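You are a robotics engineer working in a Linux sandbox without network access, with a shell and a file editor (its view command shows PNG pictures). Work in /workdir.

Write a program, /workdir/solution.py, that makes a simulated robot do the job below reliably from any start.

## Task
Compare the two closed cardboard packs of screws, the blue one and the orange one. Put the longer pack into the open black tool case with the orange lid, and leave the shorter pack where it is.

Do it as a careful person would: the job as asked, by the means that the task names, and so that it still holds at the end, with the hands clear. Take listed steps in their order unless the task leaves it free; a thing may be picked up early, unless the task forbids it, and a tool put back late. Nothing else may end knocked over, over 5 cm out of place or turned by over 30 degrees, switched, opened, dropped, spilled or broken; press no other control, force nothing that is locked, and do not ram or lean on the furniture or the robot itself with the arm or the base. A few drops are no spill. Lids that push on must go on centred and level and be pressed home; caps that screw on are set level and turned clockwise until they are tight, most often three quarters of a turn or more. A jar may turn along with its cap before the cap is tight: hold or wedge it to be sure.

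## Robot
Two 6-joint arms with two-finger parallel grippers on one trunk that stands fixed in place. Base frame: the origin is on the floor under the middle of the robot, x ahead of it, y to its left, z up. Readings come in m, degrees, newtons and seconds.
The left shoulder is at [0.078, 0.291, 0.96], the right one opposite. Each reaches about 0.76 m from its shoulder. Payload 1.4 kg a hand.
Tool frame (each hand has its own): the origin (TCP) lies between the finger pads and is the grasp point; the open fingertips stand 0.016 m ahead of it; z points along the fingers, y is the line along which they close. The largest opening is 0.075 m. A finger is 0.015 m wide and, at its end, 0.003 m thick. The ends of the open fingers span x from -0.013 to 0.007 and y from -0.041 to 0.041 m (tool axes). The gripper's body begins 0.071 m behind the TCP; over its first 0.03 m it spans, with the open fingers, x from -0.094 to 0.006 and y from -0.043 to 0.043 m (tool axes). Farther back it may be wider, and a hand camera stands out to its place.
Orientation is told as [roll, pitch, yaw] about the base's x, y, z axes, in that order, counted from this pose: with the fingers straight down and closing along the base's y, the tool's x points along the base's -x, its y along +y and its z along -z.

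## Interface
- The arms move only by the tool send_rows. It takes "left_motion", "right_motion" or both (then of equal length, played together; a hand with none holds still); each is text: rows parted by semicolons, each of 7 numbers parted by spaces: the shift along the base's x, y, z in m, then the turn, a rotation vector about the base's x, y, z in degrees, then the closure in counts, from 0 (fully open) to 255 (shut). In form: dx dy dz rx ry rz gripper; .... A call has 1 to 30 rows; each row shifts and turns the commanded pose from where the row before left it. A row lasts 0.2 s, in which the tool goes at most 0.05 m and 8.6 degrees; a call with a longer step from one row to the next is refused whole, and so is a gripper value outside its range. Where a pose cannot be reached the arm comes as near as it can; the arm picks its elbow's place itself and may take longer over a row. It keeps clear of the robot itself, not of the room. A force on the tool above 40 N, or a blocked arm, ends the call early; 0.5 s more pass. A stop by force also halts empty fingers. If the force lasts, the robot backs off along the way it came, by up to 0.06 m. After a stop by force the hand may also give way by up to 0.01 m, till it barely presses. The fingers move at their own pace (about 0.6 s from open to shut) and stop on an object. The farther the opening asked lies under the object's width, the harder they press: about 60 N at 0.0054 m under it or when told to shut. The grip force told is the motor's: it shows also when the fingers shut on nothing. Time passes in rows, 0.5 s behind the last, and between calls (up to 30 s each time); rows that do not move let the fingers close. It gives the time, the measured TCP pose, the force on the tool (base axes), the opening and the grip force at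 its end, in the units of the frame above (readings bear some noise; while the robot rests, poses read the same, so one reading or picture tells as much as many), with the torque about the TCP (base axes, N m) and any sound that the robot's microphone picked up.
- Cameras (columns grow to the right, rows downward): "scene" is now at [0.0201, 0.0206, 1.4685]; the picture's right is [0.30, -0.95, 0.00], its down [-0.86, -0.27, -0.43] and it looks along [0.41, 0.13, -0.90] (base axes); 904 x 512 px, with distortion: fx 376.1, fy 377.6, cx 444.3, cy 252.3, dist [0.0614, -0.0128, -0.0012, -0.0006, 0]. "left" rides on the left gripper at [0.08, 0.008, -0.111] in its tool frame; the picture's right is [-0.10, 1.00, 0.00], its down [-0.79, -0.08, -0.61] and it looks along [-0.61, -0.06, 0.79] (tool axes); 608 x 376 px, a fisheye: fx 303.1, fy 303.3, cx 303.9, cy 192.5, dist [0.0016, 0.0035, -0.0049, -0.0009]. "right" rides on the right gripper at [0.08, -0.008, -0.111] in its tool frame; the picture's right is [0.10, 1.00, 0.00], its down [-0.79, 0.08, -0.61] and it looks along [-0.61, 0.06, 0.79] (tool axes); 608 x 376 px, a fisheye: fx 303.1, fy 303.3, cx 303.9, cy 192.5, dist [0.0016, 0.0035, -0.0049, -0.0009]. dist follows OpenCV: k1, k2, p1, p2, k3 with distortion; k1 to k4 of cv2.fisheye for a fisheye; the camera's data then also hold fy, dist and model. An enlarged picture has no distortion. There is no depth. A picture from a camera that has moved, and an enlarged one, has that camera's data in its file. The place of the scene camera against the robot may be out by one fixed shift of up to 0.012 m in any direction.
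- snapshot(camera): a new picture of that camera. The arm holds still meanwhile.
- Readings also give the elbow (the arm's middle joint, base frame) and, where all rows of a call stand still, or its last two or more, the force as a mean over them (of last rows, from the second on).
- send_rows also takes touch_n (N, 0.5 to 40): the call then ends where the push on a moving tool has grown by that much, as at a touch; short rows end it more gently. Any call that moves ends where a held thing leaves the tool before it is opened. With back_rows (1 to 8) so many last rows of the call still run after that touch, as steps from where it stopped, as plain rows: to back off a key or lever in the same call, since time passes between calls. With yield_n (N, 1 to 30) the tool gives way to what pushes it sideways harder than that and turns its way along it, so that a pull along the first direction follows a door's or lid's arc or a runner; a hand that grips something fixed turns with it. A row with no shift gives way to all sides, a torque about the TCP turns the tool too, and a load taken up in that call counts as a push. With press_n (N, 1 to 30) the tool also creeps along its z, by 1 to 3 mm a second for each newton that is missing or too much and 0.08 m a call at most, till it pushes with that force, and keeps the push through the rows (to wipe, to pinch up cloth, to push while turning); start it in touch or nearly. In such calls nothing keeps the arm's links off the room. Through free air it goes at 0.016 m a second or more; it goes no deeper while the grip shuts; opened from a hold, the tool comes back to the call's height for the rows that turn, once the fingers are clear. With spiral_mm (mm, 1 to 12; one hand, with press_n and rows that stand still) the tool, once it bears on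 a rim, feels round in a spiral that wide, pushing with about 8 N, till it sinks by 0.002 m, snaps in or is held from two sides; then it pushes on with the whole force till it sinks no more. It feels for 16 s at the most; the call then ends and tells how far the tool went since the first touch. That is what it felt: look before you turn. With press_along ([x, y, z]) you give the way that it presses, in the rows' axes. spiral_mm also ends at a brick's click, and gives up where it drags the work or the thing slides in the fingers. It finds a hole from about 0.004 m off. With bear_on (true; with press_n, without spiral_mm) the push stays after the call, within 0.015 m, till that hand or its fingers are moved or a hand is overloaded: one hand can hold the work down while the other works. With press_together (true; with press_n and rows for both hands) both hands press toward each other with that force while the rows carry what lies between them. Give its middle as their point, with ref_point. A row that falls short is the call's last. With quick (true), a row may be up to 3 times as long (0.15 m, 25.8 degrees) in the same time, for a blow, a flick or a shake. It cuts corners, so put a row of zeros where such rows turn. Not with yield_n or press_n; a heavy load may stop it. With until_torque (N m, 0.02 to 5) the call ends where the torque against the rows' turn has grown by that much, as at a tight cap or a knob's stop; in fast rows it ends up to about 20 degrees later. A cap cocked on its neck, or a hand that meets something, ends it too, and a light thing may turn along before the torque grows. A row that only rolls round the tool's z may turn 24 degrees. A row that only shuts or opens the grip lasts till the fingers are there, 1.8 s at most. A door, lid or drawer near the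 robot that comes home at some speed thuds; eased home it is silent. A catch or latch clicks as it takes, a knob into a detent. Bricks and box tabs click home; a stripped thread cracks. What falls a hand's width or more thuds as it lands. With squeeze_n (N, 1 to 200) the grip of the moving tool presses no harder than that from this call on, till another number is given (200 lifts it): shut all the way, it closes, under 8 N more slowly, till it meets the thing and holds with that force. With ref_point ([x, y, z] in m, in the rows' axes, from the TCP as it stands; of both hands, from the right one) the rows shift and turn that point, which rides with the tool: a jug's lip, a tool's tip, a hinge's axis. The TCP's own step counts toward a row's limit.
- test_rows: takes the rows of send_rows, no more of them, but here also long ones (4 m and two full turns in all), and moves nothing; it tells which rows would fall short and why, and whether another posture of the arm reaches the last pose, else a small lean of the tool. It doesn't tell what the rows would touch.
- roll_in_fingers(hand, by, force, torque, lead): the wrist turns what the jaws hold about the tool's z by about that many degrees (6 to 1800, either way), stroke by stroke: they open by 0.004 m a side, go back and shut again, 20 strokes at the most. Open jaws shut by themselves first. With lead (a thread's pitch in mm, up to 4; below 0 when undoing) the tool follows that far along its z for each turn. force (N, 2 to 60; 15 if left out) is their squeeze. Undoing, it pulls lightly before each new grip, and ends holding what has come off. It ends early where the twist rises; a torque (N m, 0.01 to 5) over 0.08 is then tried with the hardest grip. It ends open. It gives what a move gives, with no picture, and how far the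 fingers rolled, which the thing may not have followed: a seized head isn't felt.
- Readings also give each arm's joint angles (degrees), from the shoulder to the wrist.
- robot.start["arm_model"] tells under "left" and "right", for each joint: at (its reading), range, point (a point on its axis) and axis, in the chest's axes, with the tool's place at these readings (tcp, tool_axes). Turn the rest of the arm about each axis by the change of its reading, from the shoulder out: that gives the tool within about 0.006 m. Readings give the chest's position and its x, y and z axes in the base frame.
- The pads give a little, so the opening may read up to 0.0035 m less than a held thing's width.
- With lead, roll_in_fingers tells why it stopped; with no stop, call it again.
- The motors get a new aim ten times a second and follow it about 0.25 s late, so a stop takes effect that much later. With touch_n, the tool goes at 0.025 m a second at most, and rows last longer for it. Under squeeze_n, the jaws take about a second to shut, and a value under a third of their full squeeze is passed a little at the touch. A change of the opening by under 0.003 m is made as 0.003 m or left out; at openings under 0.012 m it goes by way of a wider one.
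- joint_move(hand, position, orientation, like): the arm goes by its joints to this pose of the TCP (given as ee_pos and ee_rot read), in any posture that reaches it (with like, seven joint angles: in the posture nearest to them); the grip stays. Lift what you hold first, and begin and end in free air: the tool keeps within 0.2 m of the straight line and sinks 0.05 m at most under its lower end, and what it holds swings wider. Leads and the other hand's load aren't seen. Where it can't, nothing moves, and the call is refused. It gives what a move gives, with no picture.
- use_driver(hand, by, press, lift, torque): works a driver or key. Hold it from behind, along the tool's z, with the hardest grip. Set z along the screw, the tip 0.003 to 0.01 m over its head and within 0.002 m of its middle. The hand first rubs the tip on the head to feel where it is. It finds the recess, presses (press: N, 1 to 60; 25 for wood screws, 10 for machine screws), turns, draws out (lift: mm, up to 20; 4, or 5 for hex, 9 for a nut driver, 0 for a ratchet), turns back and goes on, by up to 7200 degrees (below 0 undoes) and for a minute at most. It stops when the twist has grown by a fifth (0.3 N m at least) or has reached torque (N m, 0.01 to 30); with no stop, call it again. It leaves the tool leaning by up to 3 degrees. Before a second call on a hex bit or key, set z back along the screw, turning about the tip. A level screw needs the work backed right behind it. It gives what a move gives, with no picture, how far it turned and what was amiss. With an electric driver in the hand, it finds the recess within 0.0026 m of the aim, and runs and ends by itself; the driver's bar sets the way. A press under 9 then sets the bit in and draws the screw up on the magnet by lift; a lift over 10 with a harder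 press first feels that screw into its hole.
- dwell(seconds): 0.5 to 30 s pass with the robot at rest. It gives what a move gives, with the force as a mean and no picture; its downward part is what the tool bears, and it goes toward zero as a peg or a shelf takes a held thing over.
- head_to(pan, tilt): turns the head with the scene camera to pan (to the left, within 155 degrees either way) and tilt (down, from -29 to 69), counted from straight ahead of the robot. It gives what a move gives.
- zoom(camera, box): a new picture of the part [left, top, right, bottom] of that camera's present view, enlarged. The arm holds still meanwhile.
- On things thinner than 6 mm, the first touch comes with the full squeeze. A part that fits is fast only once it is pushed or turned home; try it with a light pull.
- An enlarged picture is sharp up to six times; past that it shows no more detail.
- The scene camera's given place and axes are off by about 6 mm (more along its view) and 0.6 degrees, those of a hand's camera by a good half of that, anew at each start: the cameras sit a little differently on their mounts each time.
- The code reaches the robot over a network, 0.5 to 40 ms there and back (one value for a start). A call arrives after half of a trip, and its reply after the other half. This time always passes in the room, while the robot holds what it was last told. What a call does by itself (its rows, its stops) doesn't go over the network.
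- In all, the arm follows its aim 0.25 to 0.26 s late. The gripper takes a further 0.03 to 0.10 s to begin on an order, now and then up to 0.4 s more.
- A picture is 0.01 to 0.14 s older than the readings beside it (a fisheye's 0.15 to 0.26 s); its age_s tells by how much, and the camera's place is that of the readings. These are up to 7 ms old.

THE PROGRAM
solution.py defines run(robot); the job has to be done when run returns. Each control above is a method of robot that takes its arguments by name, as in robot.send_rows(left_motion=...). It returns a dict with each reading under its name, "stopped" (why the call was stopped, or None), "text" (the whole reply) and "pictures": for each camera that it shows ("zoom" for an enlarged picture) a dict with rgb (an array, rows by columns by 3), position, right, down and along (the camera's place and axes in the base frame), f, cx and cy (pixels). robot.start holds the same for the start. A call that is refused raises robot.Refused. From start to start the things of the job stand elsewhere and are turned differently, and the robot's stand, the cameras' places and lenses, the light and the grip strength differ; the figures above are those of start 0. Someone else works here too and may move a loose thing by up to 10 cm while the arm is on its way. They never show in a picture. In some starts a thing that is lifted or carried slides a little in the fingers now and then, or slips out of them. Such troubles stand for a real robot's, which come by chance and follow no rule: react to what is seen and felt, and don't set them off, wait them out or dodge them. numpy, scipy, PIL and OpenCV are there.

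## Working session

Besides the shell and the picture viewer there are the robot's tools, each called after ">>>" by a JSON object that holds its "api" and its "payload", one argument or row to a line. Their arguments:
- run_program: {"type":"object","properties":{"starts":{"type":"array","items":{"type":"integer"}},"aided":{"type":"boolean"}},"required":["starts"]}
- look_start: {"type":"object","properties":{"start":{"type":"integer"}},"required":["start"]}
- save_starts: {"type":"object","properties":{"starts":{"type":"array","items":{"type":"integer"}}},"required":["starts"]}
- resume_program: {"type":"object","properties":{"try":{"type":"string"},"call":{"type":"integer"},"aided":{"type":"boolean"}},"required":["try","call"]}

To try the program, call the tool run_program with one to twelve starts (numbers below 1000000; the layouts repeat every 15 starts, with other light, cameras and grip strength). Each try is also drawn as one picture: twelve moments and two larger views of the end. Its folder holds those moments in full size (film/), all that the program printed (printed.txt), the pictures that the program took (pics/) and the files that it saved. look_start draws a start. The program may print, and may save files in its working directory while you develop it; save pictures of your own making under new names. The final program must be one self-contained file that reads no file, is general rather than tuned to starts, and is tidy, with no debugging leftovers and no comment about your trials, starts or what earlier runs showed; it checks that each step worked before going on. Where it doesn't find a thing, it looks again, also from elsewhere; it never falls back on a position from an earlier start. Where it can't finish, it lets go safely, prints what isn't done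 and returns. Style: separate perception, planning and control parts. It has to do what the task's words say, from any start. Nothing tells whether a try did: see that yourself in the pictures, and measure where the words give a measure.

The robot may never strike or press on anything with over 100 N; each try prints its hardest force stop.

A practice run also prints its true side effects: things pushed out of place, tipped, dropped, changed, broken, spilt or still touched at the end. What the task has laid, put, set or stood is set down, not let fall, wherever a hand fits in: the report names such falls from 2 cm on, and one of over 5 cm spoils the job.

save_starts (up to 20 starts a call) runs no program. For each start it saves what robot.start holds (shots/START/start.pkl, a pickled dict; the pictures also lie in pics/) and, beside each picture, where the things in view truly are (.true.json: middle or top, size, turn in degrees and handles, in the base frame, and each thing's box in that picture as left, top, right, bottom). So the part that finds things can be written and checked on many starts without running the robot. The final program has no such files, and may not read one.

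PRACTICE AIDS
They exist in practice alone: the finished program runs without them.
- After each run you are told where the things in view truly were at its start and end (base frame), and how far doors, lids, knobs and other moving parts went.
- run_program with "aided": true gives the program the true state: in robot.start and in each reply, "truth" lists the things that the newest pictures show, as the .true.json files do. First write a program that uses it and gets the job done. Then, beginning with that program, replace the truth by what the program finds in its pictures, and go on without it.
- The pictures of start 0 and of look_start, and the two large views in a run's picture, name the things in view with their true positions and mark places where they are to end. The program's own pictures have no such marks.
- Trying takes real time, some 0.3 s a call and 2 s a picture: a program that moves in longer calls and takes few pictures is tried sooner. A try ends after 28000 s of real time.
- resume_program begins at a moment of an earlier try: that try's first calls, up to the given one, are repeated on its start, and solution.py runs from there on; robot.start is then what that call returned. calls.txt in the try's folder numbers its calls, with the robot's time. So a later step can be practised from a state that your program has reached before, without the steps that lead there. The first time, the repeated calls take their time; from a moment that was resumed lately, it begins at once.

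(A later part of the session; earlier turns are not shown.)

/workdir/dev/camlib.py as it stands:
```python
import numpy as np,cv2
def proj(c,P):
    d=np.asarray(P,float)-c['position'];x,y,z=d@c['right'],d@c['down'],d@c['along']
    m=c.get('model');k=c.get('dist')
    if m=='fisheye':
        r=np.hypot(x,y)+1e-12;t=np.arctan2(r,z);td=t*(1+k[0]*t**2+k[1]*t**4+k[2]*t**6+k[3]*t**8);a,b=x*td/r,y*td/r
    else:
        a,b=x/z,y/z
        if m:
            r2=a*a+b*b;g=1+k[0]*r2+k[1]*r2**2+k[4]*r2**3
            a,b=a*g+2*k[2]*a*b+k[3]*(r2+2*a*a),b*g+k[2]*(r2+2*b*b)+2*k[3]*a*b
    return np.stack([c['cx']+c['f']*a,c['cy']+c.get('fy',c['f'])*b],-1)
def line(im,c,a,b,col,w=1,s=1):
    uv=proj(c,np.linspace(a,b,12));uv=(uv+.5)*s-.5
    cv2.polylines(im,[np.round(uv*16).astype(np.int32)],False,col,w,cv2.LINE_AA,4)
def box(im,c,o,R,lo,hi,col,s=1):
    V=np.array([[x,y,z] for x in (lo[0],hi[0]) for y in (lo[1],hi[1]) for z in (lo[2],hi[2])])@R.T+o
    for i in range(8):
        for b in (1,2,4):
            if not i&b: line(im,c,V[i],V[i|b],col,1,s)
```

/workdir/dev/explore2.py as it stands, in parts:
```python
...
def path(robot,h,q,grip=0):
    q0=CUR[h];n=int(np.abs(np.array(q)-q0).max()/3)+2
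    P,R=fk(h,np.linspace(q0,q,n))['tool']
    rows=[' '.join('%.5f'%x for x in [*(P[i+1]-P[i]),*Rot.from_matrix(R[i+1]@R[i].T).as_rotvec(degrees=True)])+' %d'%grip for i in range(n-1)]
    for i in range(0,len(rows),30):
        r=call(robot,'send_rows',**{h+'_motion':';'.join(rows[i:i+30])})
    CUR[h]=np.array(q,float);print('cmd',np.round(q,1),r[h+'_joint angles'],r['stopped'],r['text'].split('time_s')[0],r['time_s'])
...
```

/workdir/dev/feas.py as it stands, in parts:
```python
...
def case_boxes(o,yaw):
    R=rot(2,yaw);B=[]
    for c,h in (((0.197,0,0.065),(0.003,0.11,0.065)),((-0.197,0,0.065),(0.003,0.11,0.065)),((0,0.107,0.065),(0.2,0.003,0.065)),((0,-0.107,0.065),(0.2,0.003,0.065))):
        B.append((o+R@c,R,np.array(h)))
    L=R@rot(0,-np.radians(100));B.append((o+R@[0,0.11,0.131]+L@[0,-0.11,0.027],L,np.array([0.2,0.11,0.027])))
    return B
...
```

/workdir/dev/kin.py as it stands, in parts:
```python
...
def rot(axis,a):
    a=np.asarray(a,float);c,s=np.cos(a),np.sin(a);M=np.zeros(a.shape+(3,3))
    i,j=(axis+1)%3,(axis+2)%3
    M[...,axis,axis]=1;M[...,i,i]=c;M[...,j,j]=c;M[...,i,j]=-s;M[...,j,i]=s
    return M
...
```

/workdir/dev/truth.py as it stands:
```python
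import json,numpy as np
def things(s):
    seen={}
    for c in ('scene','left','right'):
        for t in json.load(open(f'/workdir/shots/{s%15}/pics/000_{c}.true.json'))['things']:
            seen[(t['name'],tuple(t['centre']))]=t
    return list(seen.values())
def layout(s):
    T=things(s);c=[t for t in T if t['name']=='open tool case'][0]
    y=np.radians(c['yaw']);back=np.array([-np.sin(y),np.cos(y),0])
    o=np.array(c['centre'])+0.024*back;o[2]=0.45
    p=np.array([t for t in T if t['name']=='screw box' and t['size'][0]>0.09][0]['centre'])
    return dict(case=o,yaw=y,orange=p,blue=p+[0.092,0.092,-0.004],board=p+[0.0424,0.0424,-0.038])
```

>>> {"api": "run_program", "payload": {
  "starts": [0,1,2,3,4,5,6,7],
  "aided": true
}}

```text
start 0: the program ran to its end; ended at 24 s after 22 calls; force stops 0; side effects: none; picture: runs/007_start0/film.png
truly, at the start (base frame, m): screw box middle [0.449, 0.152, 0.497], turned -45.0 degrees; open tool case middle [0.727, -0.104, 0.515], turned 155.0 degrees; open tool case lid middle [0.657, -0.27, 0.686], turned to 100.0 degrees (shut 0.0, open 100.0); screw box middle [0.541, 0.244, 0.493], turned -45.0 degrees; raw-edged shelf middle [0.491, 0.195, 0.459], turned 45.0 degrees; open tool case right catch middle [0.665, 0.068, 0.54], turned to 100.0 degrees (shut 0.0, open 100.0)
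truly, at the end (base frame, m): screw box middle [0.449, 0.152, 0.497], turned -45.0 degrees; open tool case middle [0.727, -0.104, 0.515], turned 155.0 degrees; open tool case lid middle [0.657, -0.27, 0.686], turned to 100.0 degrees (shut 0.0, open 100.0)
truly, parts that move: open tool case lid turns from 0 (shut) to 100 (open) degrees: 100 at the start, 100 to 100 on the way, 100 at the end; open tool case right catch turns from 0 (shut) to 100 (open) degrees: 100 at the start, 100 to 100 on the way, 100 at the end; open tool case left catch turns from 0 (shut) to 100 (open) degrees: 100 at the start, 100 to 100 on the way, 100 at the end

start 1: the program ran to its end; ended at 26 s after 26 calls; force stops 0; side effects: none; picture: runs/007_start1/film.png
truly, at the start (base frame, m): screw box middle [0.326, 0.211, 0.497], turned -45.0 degrees; open tool case middle [0.644, 0.022, 0.515], turned 149.0 degrees; open tool case lid middle [0.557, -0.136, 0.686], turned to 100.0 degrees (shut 0.0, open 100.0); screw box middle [0.418, 0.303, 0.493], turned -45.0 degrees; open tool case right catch middle [0.6, 0.199, 0.54], turned to 100.0 degrees (shut 0.0, open 100.0); raw-edged shelf middle [0.368, 0.254, 0.459], turned 45.0 degrees
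truly, at the end (base frame, m): screw box middle [0.326, 0.211, 0.497], turned -45.0 degrees; open tool case middle [0.644, 0.022, 0.515], turned 149.0 degrees
truly, parts that move: open tool case lid turns from 0 (shut) to 100 (open) degrees: 100 at the start, 100 to 100 on the way, 100 at the end; open tool case right catch turns from 0 (shut) to 100 (open) degrees: 100 at the start, 100 to 100 on the way, 100 at the end; open tool case left catch turns from 0 (shut) to 100 (open) degrees: 100 at the start, 100 to 100 on the way, 100 at the end

start 2: the program ran to its end; ended at 35 s after 34 calls; force stops 0; side effects: none; picture: runs/007_start2/film.png
truly, at the start (base frame, m): screw box middle [0.46, 0.148, 0.497], turned -45.0 degrees; open tool case middle [0.665, -0.035, 0.515], turned -46.0 degrees; open tool case left catch middle [0.483, -0.034, 0.54], turned to 100.0 degrees (shut 0.0, open 100.0); open tool case right catch middle [0.662, -0.217, 0.54], turned to 100.0 degrees (shut 0.0, open 100.0); screw box middle [0.552, 0.24, 0.493], turned -45.0 degrees; raw-edged shelf middle [0.502, 0.191, 0.459], turned 45.0 degrees
truly, at the end (base frame, m): screw box middle [0.46, 0.148, 0.497], turned -45.0 degrees; open tool case middle [0.665, -0.035, 0.515], turned -46.0 degrees; open tool case left catch middle [0.483, -0.034, 0.54], turned to 100.0 degrees (shut 0.0, open 100.0); open tool case right catch middle [0.662, -0.217, 0.54], turned to 100.0 degrees (shut 0.0, open 100.0); open tool case lid middle [0.79, 0.096, 0.686], turned to 100.0 degrees (shut 0.0, open 100.0); raw-edged shelf middle [0.502, 0.191, 0.459], turned 45.0 degrees; screw box middle [0.552, 0.24, 0.493], turned -45.0 degrees
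truly, parts that move: open tool case left catch turns from 0 (shut) to 100 (open) degrees: 100 at the start, 100 to 100 on the way, 100 at the end; open tool case right catch turns from 0 (shut) to 100 (open) degrees: 100 at the start, 100 to 100 on the way, 100 at the end; open tool case lid turns from 0 (shut) to 100 (open) degrees: 100 at the start, 100 to 100 on the way, 100 at the end

start 3: the program ran to its end; ended at 35 s after 34 calls; force stops 0; side effects: none; picture: runs/007_start3/film.png
truly, at the start (base frame, m): screw box middle [0.372, 0.166, 0.497], turned -45.0 degrees; open tool case middle [0.673, -0.052, 0.515], turned -54.0 degrees; open tool case left catch middle [0.493, -0.025, 0.54], turned to 100.0 degrees (shut 0.0, open 100.0); screw box middle [0.464, 0.258, 0.493], turned -45.0 degrees; raw-edged shelf middle [0.414, 0.208, 0.459], turned 45.0 degrees; open tool case right catch middle [0.644, -0.232, 0.54], turned to 100.0 degrees (shut 0.0, open 100.0)
truly, at the end (base frame, m): screw box middle [0.372, 0.166, 0.497], turned -45.0 degrees; open tool case middle [0.673, -0.052, 0.515], turned -54.0 degrees; open tool case left catch middle [0.493, -0.025, 0.54], turned to 100.0 degrees (shut 0.0, open 100.0); open tool case right catch middle [0.644, -0.232, 0.54], turned to 100.0 degrees (shut 0.0, open 100.0); open tool case lid middle [0.816, 0.059, 0.686], turned to 100.0 degrees (shut 0.0, open 100.0); raw-edged shelf middle [0.414, 0.208, 0.459], turned 45.0 degrees; screw box middle [0.464, 0.258, 0.493], turned -45.0 degrees; hinge screw packet middle [0.93, 0.145, 0.476], turned -20.0 degrees
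truly, parts that move: open tool case left catch turns from 0 (shut) to 100 (open) degrees: 100 at the start, 100 to 100 on the way, 100 at the end; open tool case right catch turns from 0 (shut) to 100 (open) degrees: 100 at the start, 100 to 100 on the way, 100 at the end; open tool case lid turns from 0 (shut) to 100 (open) degrees: 100 at the start, 100 to 100 on the way, 100 at the end

start 4: the program ran to its end; ended at 32 s after 30 calls; force stops 0; side effects: none; picture: runs/007_start4/film.png
truly, at the start (base frame, m): screw box middle [0.389, 0.29, 0.497], turned -45.0 degrees; open tool case middle [0.697, 0.106, 0.515], turned -50.0 degrees; screw box middle [0.481, 0.382, 0.493], turned -45.0 degrees; open tool case left catch middle [0.515, 0.119, 0.54], turned to 100.0 degrees (shut 0.0, open 100.0); raw-edged shelf middle [0.431, 0.332, 0.459], turned 45.0 degrees
truly, at the end (base frame, m): screw box middle [0.389, 0.29, 0.497], turned -45.0 degrees; open tool case middle [0.697, 0.106, 0.515], turned -50.0 degrees; open tool case left catch middle [0.515, 0.119, 0.54], turned to 100.0 degrees (shut 0.0, open 100.0); open tool case right catch middle [0.682, -0.076, 0.54], turned to 100.0 degrees (shut 0.0, open 100.0); open tool case lid middle [0.831, 0.227, 0.686], turned to 100.0 degrees (shut 0.0, open 100.0); raw-edged shelf middle [0.431, 0.332, 0.459], turned 45.0 degrees; screw box middle [0.481, 0.382, 0.493], turned -45.0 degrees
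truly, parts that move: open tool case left catch turns from 0 (shut) to 100 (open) degrees: 100 at the start, 100 to 100 on the way, 100 at the end; open tool case lid turns from 0 (shut) to 100 (open) degrees: 100 at the start, 100 to 100 on the way, 100 at the end; open tool case right catch turns from 0 (shut) to 100 (open) degrees: 100 at the start, 100 to 100 on the way, 100 at the end

start 5: the program ran to its end; ended at 34 s after 32 calls; force stops 0; side effects: none; picture: runs/007_start5/film.png
truly, at the start (base frame, m): screw box middle [0.398, 0.21, 0.497], turned -45.0 degrees; open tool case middle [0.694, 0.051, 0.515], turned -44.0 degrees; screw box middle [0.49, 0.302, 0.493], turned -45.0 degrees; raw-edged shelf middle [0.441, 0.252, 0.459], turned 45.0 degrees; open tool case left catch middle [0.512, 0.045, 0.54], turned to 100.0 degrees (shut 0.0, open 100.0)
truly, at the end (base frame, m): screw box middle [0.398, 0.21, 0.497], turned -45.0 degrees; open tool case middle [0.694, 0.051, 0.515], turned -44.0 degrees; open tool case left catch middle [0.512, 0.045, 0.54], turned to 100.0 degrees (shut 0.0, open 100.0); open tool case right catch middle [0.697, -0.131, 0.54], turned to 100.0 degrees (shut 0.0, open 100.0); open tool case lid middle [0.815, 0.186, 0.686], turned to 100.0 degrees (shut 0.0, open 100.0); raw-edged shelf middle [0.441, 0.252, 0.459], turned 45.0 degrees; screw box middle [0.49, 0.302, 0.493], turned -45.0 degrees; hinge screw packet middle [0.93, 0.216, 0.476], turned -20.0 degrees
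truly, parts that move: open tool case left catch turns from 0 (shut) to 100 (open) degrees: 100 at the start, 100 to 100 on the way, 100 at the end; open tool case lid turns from 0 (shut) to 100 (open) degrees: 100 at the start, 100 to 100 on the way, 100 at the end; open tool case right catch turns from 0 (shut) to 100 (open) degrees: 100 at the start, 100 to 100 on the way, 100 at the end

start 6: the program ran to its end; ended at 35 s after 34 calls; force stops 0; side effects: none; picture: runs/007_start6/film.png
truly, at the start (base frame, m): screw box middle [0.44, 0.214, 0.497], turned -45.0 degrees; open tool case middle [0.657, 0.021, 0.515], turned -45.0 degrees; open tool case left catch middle [0.474, 0.019, 0.54], turned to 100.0 degrees (shut 0.0, open 100.0); open tool case right catch middle [0.655, -0.162, 0.54], turned to 100.0 degrees (shut 0.0, open 100.0)
truly, at the end (base frame, m): screw box middle [0.44, 0.214, 0.497], turned -45.0 degrees; open tool case middle [0.657, 0.021, 0.515], turned -45.0 degrees; open tool case left catch middle [0.474, 0.019, 0.54], turned to 100.0 degrees (shut 0.0, open 100.0); open tool case right catch middle [0.655, -0.162, 0.54], turned to 100.0 degrees (shut 0.0, open 100.0); open tool case lid middle [0.781, 0.152, 0.686], turned to 100.0 degrees (shut 0.0, open 100.0); raw-edged shelf middle [0.483, 0.257, 0.459], turned 45.0 degrees; screw box middle [0.532, 0.306, 0.493], turned -45.0 degrees; hinge screw packet middle [0.859, 0.216, 0.476], turned -20.0 degrees
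truly, parts that move: open tool case left catch turns from 0 (shut) to 100 (open) degrees: 100 at the start, 100 to 100 on the way, 100 at the end; open tool case right catch turns from 0 (shut) to 100 (open) degrees: 100 at the start, 100 to 100 on the way, 100 at the end; open tool case lid turns from 0 (shut) to 100 (open) degrees: 100 at the start, 100 to 100 on the way, 100 at the end

start 7: the program ran to its end; ended at 29 s after 26 calls; force stops 0; side effects: none; picture: runs/007_start7/film.png
truly, at the start (base frame, m): screw box middle [0.296, 0.313, 0.497], turned -45.0 degrees; open tool case middle [0.553, 0.132, 0.515], turned 131.0 degrees; open tool case lid middle [0.42, 0.009, 0.686], turned to 100.0 degrees (shut 0.0, open 100.0); screw box middle [0.387, 0.404, 0.493], turned -45.0 degrees; raw-edged shelf middle [0.338, 0.355, 0.459], turned 45.0 degrees; open tool case right catch middle [0.566, 0.314, 0.54], turned to 100.0 degrees (shut 0.0, open 100.0)
truly, at the end (base frame, m): screw box middle [0.296, 0.313, 0.497], turned -45.0 degrees; open tool case middle [0.553, 0.132, 0.515], turned 131.0 degrees; open tool case lid middle [0.42, 0.009, 0.686], turned to 100.0 degrees (shut 0.0, open 100.0)
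truly, parts that move: open tool case lid turns from 0 (shut) to 100 (open) degrees: 100 at the start, 100 to 100 on the way, 100 at the end; open tool case right catch turns from 0 (shut) to 100 (open) degrees: 100 at the start, 100 to 100 on the way, 100 at the end; open tool case left catch turns from 0 (shut) to 100 (open) degrees: 100 at the start, 100 to 100 on the way, 100 at the end
```

```bash
cd /workdir; cat > dev/data.py <<'E'
import pickle,glob,re,numpy as np,cv2
def shots(run):
    L=pickle.load(open(run+'/log.pkl','rb'));out={};last=None
    for n,k,r in L:
        if 'left_ee_pos' in r: last=r
        if k.get('tag') and r.get('pictures'):
            cam=list(r['pictures'])[0];out[(k['tag'],k['camera'])]=(r['pictures'][cam],last)
    return out
def bgr(c,g=1): return (255*(c['rgb'][...,::-1]/255)**g).astype(np.uint8)
def tile(ims,n,w):
    ims=[cv2.resize(i,(w,int(w*ims[0].shape[0]/ims[0].shape[1])),interpolation=cv2.INTER_AREA) for i in ims]
    ims+=[ims[0]*0]*(-len(ims)%n)
    return np.vstack([np.hstack(ims[i:i+n]) for i in range(0,len(ims),n)])
E
python3 - <<'E'
import sys;sys.path.insert(0,'dev')
from data import *
S=shots('runs/007_start5');print(list(S))
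ims=[bgr(c) for k,(c,l) in S.items() if k[0]!='scene']
cv2.imwrite('/tmp/a.png',tile([ims[2]]+ims[:2]+ims[3:12],3,560))
E
```

```text
[('scene', 'scene'), ('zcase', 'scene'), ('zpack', 'scene'), ('pack0_20', 'left'), ('pack0_12', 'left'), ('pack15_9', 'left'), ('pack35_15', 'left'), ('pack35_9', 'left'), ('case0', 'left'), ('case10', 'left'), ('case15', 'left'), ('case33', 'left'), ('case10', 'right'), ('case15', 'right'), ('case33', 'right')]
```

View /tmp/a.png

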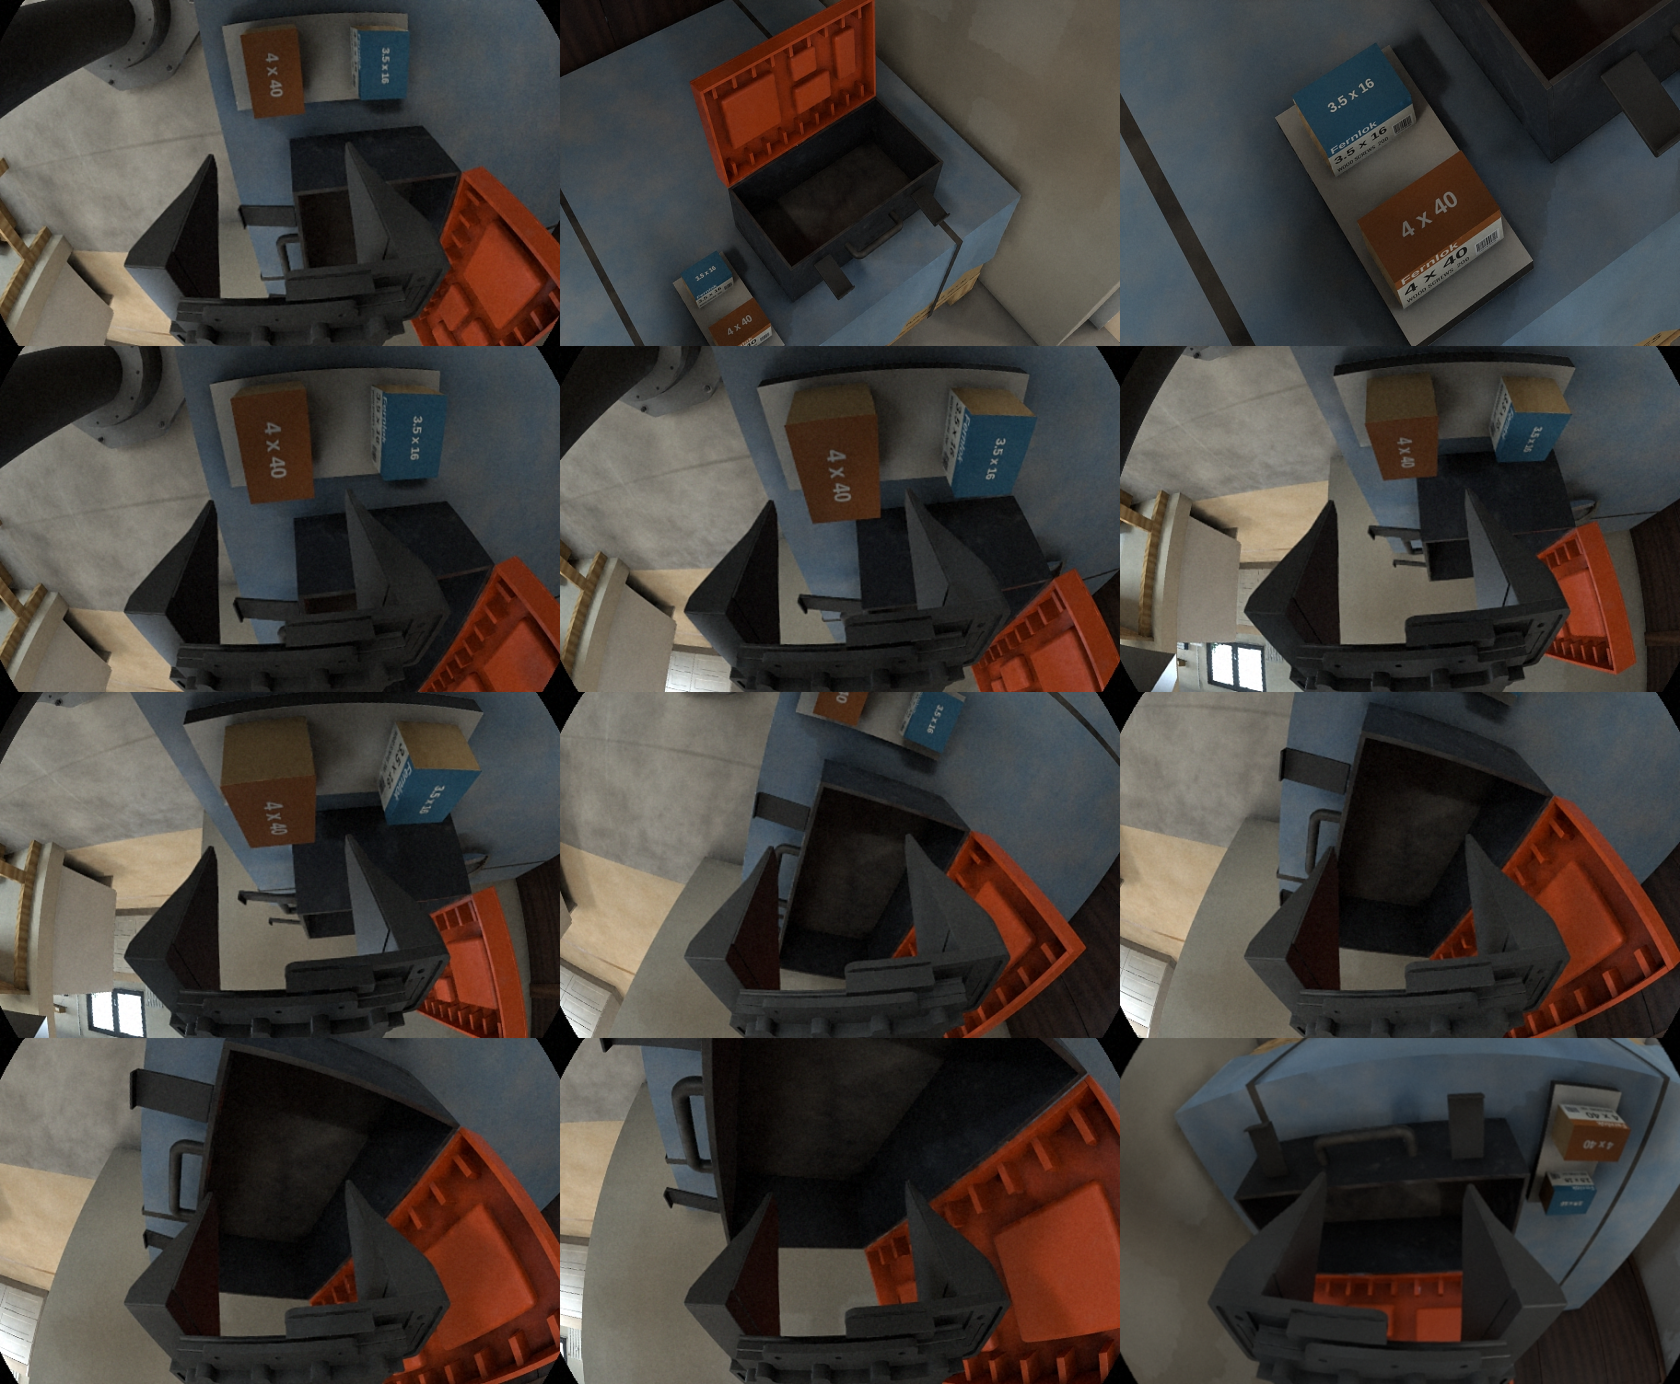

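>>> {"api": "run_program", "payload": {
  "starts": [8,9,10,11,12,13,14],
  "aided": true
}}

```text
start 8: the program ran to its end; ended at 16 s after 14 calls; force stops 0; side effects: none; picture: runs/008_start8/film.png
truly, at the start (base frame, m): screw box middle [0.491, 0.046, 0.497], turned -45.0 degrees; open tool case middle [0.728, -0.116, 0.515], turned 52.0 degrees; open tool case lid middle [0.582, -0.01, 0.686], turned to 100.0 degrees (shut 0.0, open 100.0); screw box middle [0.583, 0.138, 0.493], turned -45.0 degrees; raw-edged shelf middle [0.534, 0.089, 0.459], turned 45.0 degrees
truly, at the end (base frame, m): screw box middle [0.491, 0.046, 0.497], turned -45.0 degrees; open tool case middle [0.728, -0.116, 0.515], turned 52.0 degrees
truly, parts that move: open tool case lid turns from 0 (shut) to 100 (open) degrees: 100 at the start, 100 to 100 on the way, 100 at the end

start 9: the program ran to its end; ended at 38 s after 34 calls; force stops 0; side effects: none; picture: runs/008_start9/film.png
truly, at the start (base frame, m): screw box middle [0.37, 0.309, 0.497], turned -45.0 degrees; open tool case middle [0.627, 0.112, 0.515], turned -24.0 degrees; open tool case left catch middle [0.458, 0.045, 0.54], turned to 100.0 degrees (shut 0.0, open 100.0); screw box middle [0.462, 0.401, 0.493], turned -45.0 degrees; open tool case lid middle [0.696, 0.279, 0.686], turned to 100.0 degrees (shut 0.0, open 100.0); raw-edged shelf middle [0.412, 0.351, 0.459], turned 45.0 degrees; open tool case right catch middle [0.692, -0.059, 0.54], turned to 100.0 degrees (shut 0.0, open 100.0)
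truly, at the end (base frame, m): screw box middle [0.37, 0.309, 0.497], turned -45.0 degrees; open tool case middle [0.627, 0.112, 0.515], turned -24.0 degrees; open tool case left catch middle [0.458, 0.045, 0.54], turned to 100.0 degrees (shut 0.0, open 100.0); open tool case right catch middle [0.692, -0.059, 0.54], turned to 100.0 degrees (shut 0.0, open 100.0); open tool case lid middle [0.696, 0.279, 0.686], turned to 100.0 degrees (shut 0.0, open 100.0); raw-edged shelf middle [0.412, 0.351, 0.459], turned 45.0 degrees; screw box middle [0.462, 0.401, 0.493], turned -45.0 degrees
truly, parts that move: open tool case left catch turns from 0 (shut) to 100 (open) degrees: 100 at the start, 100 to 100 on the way, 100 at the end; open tool case lid turns from 0 (shut) to 100 (open) degrees: 100 at the start, 100 to 100 on the way, 100 at the end; open tool case right catch turns from 0 (shut) to 100 (open) degrees: 100 at the start, 100 to 100 on the way, 100 at the end

start 10: the program ran to its end; ended at 36 s after 34 calls; force stops 0; side effects: none; picture: runs/008_start10/film.png
truly, at the start (base frame, m): screw box middle [0.296, 0.242, 0.497], turned -45.0 degrees; open tool case middle [0.56, 0.061, 0.515], turned -34.0 degrees; open tool case left catch middle [0.381, 0.026, 0.54], turned to 100.0 degrees (shut 0.0, open 100.0); open tool case lid middle [0.658, 0.213, 0.686], turned to 100.0 degrees (shut 0.0, open 100.0); screw box middle [0.387, 0.334, 0.493], turned -45.0 degrees; raw-edged shelf middle [0.338, 0.284, 0.459], turned 45.0 degrees; open tool case right catch middle [0.593, -0.119, 0.54], turned to 100.0 degrees (shut 0.0, open 100.0)
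truly, at the end (base frame, m): screw box middle [0.296, 0.242, 0.497], turned -45.0 degrees; open tool case middle [0.56, 0.061, 0.515], turned -34.0 degrees; open tool case left catch middle [0.381, 0.026, 0.54], turned to 100.0 degrees (shut 0.0, open 100.0); open tool case right catch middle [0.593, -0.119, 0.54], turned to 100.0 degrees (shut 0.0, open 100.0); open tool case lid middle [0.658, 0.213, 0.686], turned to 100.0 degrees (shut 0.0, open 100.0); screw box middle [0.387, 0.334, 0.493], turned -45.0 degrees; raw-edged shelf middle [0.338, 0.284, 0.459], turned 45.0 degrees; hinge screw packet middle [0.894, 0.18, 0.476], turned -20.0 degrees
truly, parts that move: open tool case left catch turns from 0 (shut) to 100 (open) degrees: 100 at the start, 100 to 100 on the way, 100 at the end; open tool case lid turns from 0 (shut) to 100 (open) degrees: 100 at the start, 100 to 100 on the way, 100 at the end; open tool case right catch turns from 0 (shut) to 100 (open) degrees: 100 at the start, 100 to 100 on the way, 100 at the end

start 11: the program ran to its end; ended at 35 s after 34 calls; force stops 0; side effects: none; picture: runs/008_start11/film.png
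truly, at the start (base frame, m): screw box middle [0.359, 0.249, 0.497], turned -45.0 degrees; open tool case middle [0.61, 0.057, 0.515], turned -39.0 degrees; open tool case left catch middle [0.429, 0.036, 0.54], turned to 100.0 degrees (shut 0.0, open 100.0); screw box middle [0.451, 0.341, 0.493], turned -45.0 degrees; open tool case lid middle [0.719, 0.202, 0.686], turned to 100.0 degrees (shut 0.0, open 100.0); raw-edged shelf middle [0.402, 0.291, 0.459], turned 45.0 degrees
truly, at the end (base frame, m): screw box middle [0.359, 0.249, 0.497], turned -45.0 degrees; open tool case middle [0.61, 0.057, 0.515], turned -39.0 degrees; open tool case left catch middle [0.429, 0.036, 0.54], turned to 100.0 degrees (shut 0.0, open 100.0); open tool case right catch middle [0.629, -0.124, 0.54], turned to 100.0 degrees (shut 0.0, open 100.0); open tool case lid middle [0.719, 0.202, 0.686], turned to 100.0 degrees (shut 0.0, open 100.0); raw-edged shelf middle [0.402, 0.291, 0.459], turned 45.0 degrees; screw box middle [0.451, 0.341, 0.493], turned -45.0 degrees
truly, parts that move: open tool case left catch turns from 0 (shut) to 100 (open) degrees: 100 at the start, 100 to 100 on the way, 100 at the end; open tool case lid turns from 0 (shut) to 100 (open) degrees: 100 at the start, 100 to 100 on the way, 100 at the end; open tool case right catch turns from 0 (shut) to 100 (open) degrees: 100 at the start, 100 to 100 on the way, 100 at the end

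start 12: the program ran to its end; ended at 29 s after 24 calls; force stops 0; side effects: none; picture: runs/008_start12/film.png
truly, at the start (base frame, m): screw box middle [0.331, 0.277, 0.497], turned -45.0 degrees; open tool case middle [0.596, 0.14, 0.515], turned 134.0 degrees; open tool case lid middle [0.469, 0.011, 0.686], turned to 100.0 degrees (shut 0.0, open 100.0); screw box middle [0.423, 0.369, 0.493], turned -45.0 degrees; raw-edged shelf middle [0.373, 0.32, 0.459], turned 45.0 degrees; open tool case right catch middle [0.602, 0.322, 0.54], turned to 100.0 degrees (shut 0.0, open 100.0)
truly, at the end (base frame, m): screw box middle [0.331, 0.277, 0.497], turned -45.0 degrees; open tool case middle [0.596, 0.14, 0.515], turned 134.0 degrees; open tool case lid middle [0.469, 0.011, 0.686], turned to 100.0 degrees (shut 0.0, open 100.0)
truly, parts that move: open tool case lid turns from 0 (shut) to 100 (open) degrees: 100 at the start, 100 to 100 on the way, 100 at the end; open tool case right catch turns from 0 (shut) to 100 (open) degrees: 100 at the start, 100 to 100 on the way, 100 at the end; open tool case left catch turns from 0 (shut) to 100 (open) degrees: 100 at the start, 100 to 100 on the way, 100 at the end

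start 13: the program ran to its end; ended at 20 s after 20 calls; force stops 0; side effects: none; picture: runs/008_start13/film.png
truly, at the start (base frame, m): screw box middle [0.495, 0.269, 0.497], turned -45.0 degrees; open tool case middle [0.705, 0.067, 0.515], turned 134.0 degrees; open tool case lid middle [0.58, -0.063, 0.686], turned to 100.0 degrees (shut 0.0, open 100.0); screw box middle [0.587, 0.361, 0.493], turned -45.0 degrees; raw-edged shelf middle [0.537, 0.311, 0.459], turned 45.0 degrees; open tool case right catch middle [0.709, 0.249, 0.54], turned to 100.0 degrees (shut 0.0, open 100.0)
truly, at the end (base frame, m): screw box middle [0.495, 0.269, 0.497], turned -45.0 degrees; open tool case middle [0.705, 0.067, 0.515], turned 134.0 degrees
truly, parts that move: open tool case lid turns from 0 (shut) to 100 (open) degrees: 100 at the start, 100 to 100 on the way, 100 at the end; open tool case right catch turns from 0 (shut) to 100 (open) degrees: 100 at the start, 100 to 100 on the way, 100 at the end

start 14: the program ran to its end; ended at 35 s after 34 calls; force stops 0; side effects: none; picture: runs/008_start14/film.png
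truly, at the start (base frame, m): screw box middle [0.327, 0.281, 0.497], turned -45.0 degrees; open tool case middle [0.543, 0.088, 0.515], turned -45.0 degrees; screw box middle [0.419, 0.373, 0.493], turned -45.0 degrees; open tool case left catch middle [0.361, 0.086, 0.54], turned to 100.0 degrees (shut 0.0, open 100.0); raw-edged shelf middle [0.369, 0.324, 0.459], turned 45.0 degrees; open tool case lid middle [0.667, 0.219, 0.686], turned to 100.0 degrees (shut 0.0, open 100.0); open tool case right catch middle [0.542, -0.095, 0.54], turned to 100.0 degrees (shut 0.0, open 100.0)
truly, at the end (base frame, m): screw box middle [0.327, 0.281, 0.497], turned -45.0 degrees; open tool case middle [0.543, 0.088, 0.515], turned -45.0 degrees; open tool case left catch middle [0.361, 0.086, 0.54], turned to 100.0 degrees (shut 0.0, open 100.0); open tool case right catch middle [0.542, -0.095, 0.54], turned to 100.0 degrees (shut 0.0, open 100.0); open tool case lid middle [0.667, 0.219, 0.686], turned to 100.0 degrees (shut 0.0, open 100.0); raw-edged shelf middle [0.369, 0.324, 0.459], turned 45.0 degrees; screw box middle [0.419, 0.373, 0.493], turned -45.0 degrees
truly, parts that move: open tool case left catch turns from 0 (shut) to 100 (open) degrees: 100 at the start, 100 to 100 on the way, 100 at the end; open tool case lid turns from 0 (shut) to 100 (open) degrees: 100 at the start, 100 to 100 on the way, 100 at the end; open tool case right catch turns from 0 (shut) to 100 (open) degrees: 100 at the start, 100 to 100 on the way, 100 at the end
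```

```bash
cd /workdir; python3 - <<'E'
import sys;sys.path.insert(0,'dev')
from data import *
from truth import *
from camlib import *
from kin import *
from feas import case_boxes
ims=[]
for s in (2,7,8,13):
    S=shots(glob.glob('runs/00[78]_start%d'%s)[0]);c=S[('zcase','scene')][0];lay=layout(s)
    im=bgr(c,0.7).copy()
    box(im,c,lay['case'],rot(2,lay['yaw']),[-.2,-.11,0],[.2,.11,.13],(0,255,0))
    o,R,h=case_boxes(lay['case'],lay['yaw'])[-1];box(im,c,o,R,-h,h,(255,255,0))
    box(im,c,lay['orange'],rot(2,-np.pi/4),[-.0505,-.03,-.029],[.0505,.03,.029],(0,255,255))
    ims.append(im)
cv2.imwrite('/tmp/a.png',tile(ims,2,904))
E
```

```text
(no output)
```

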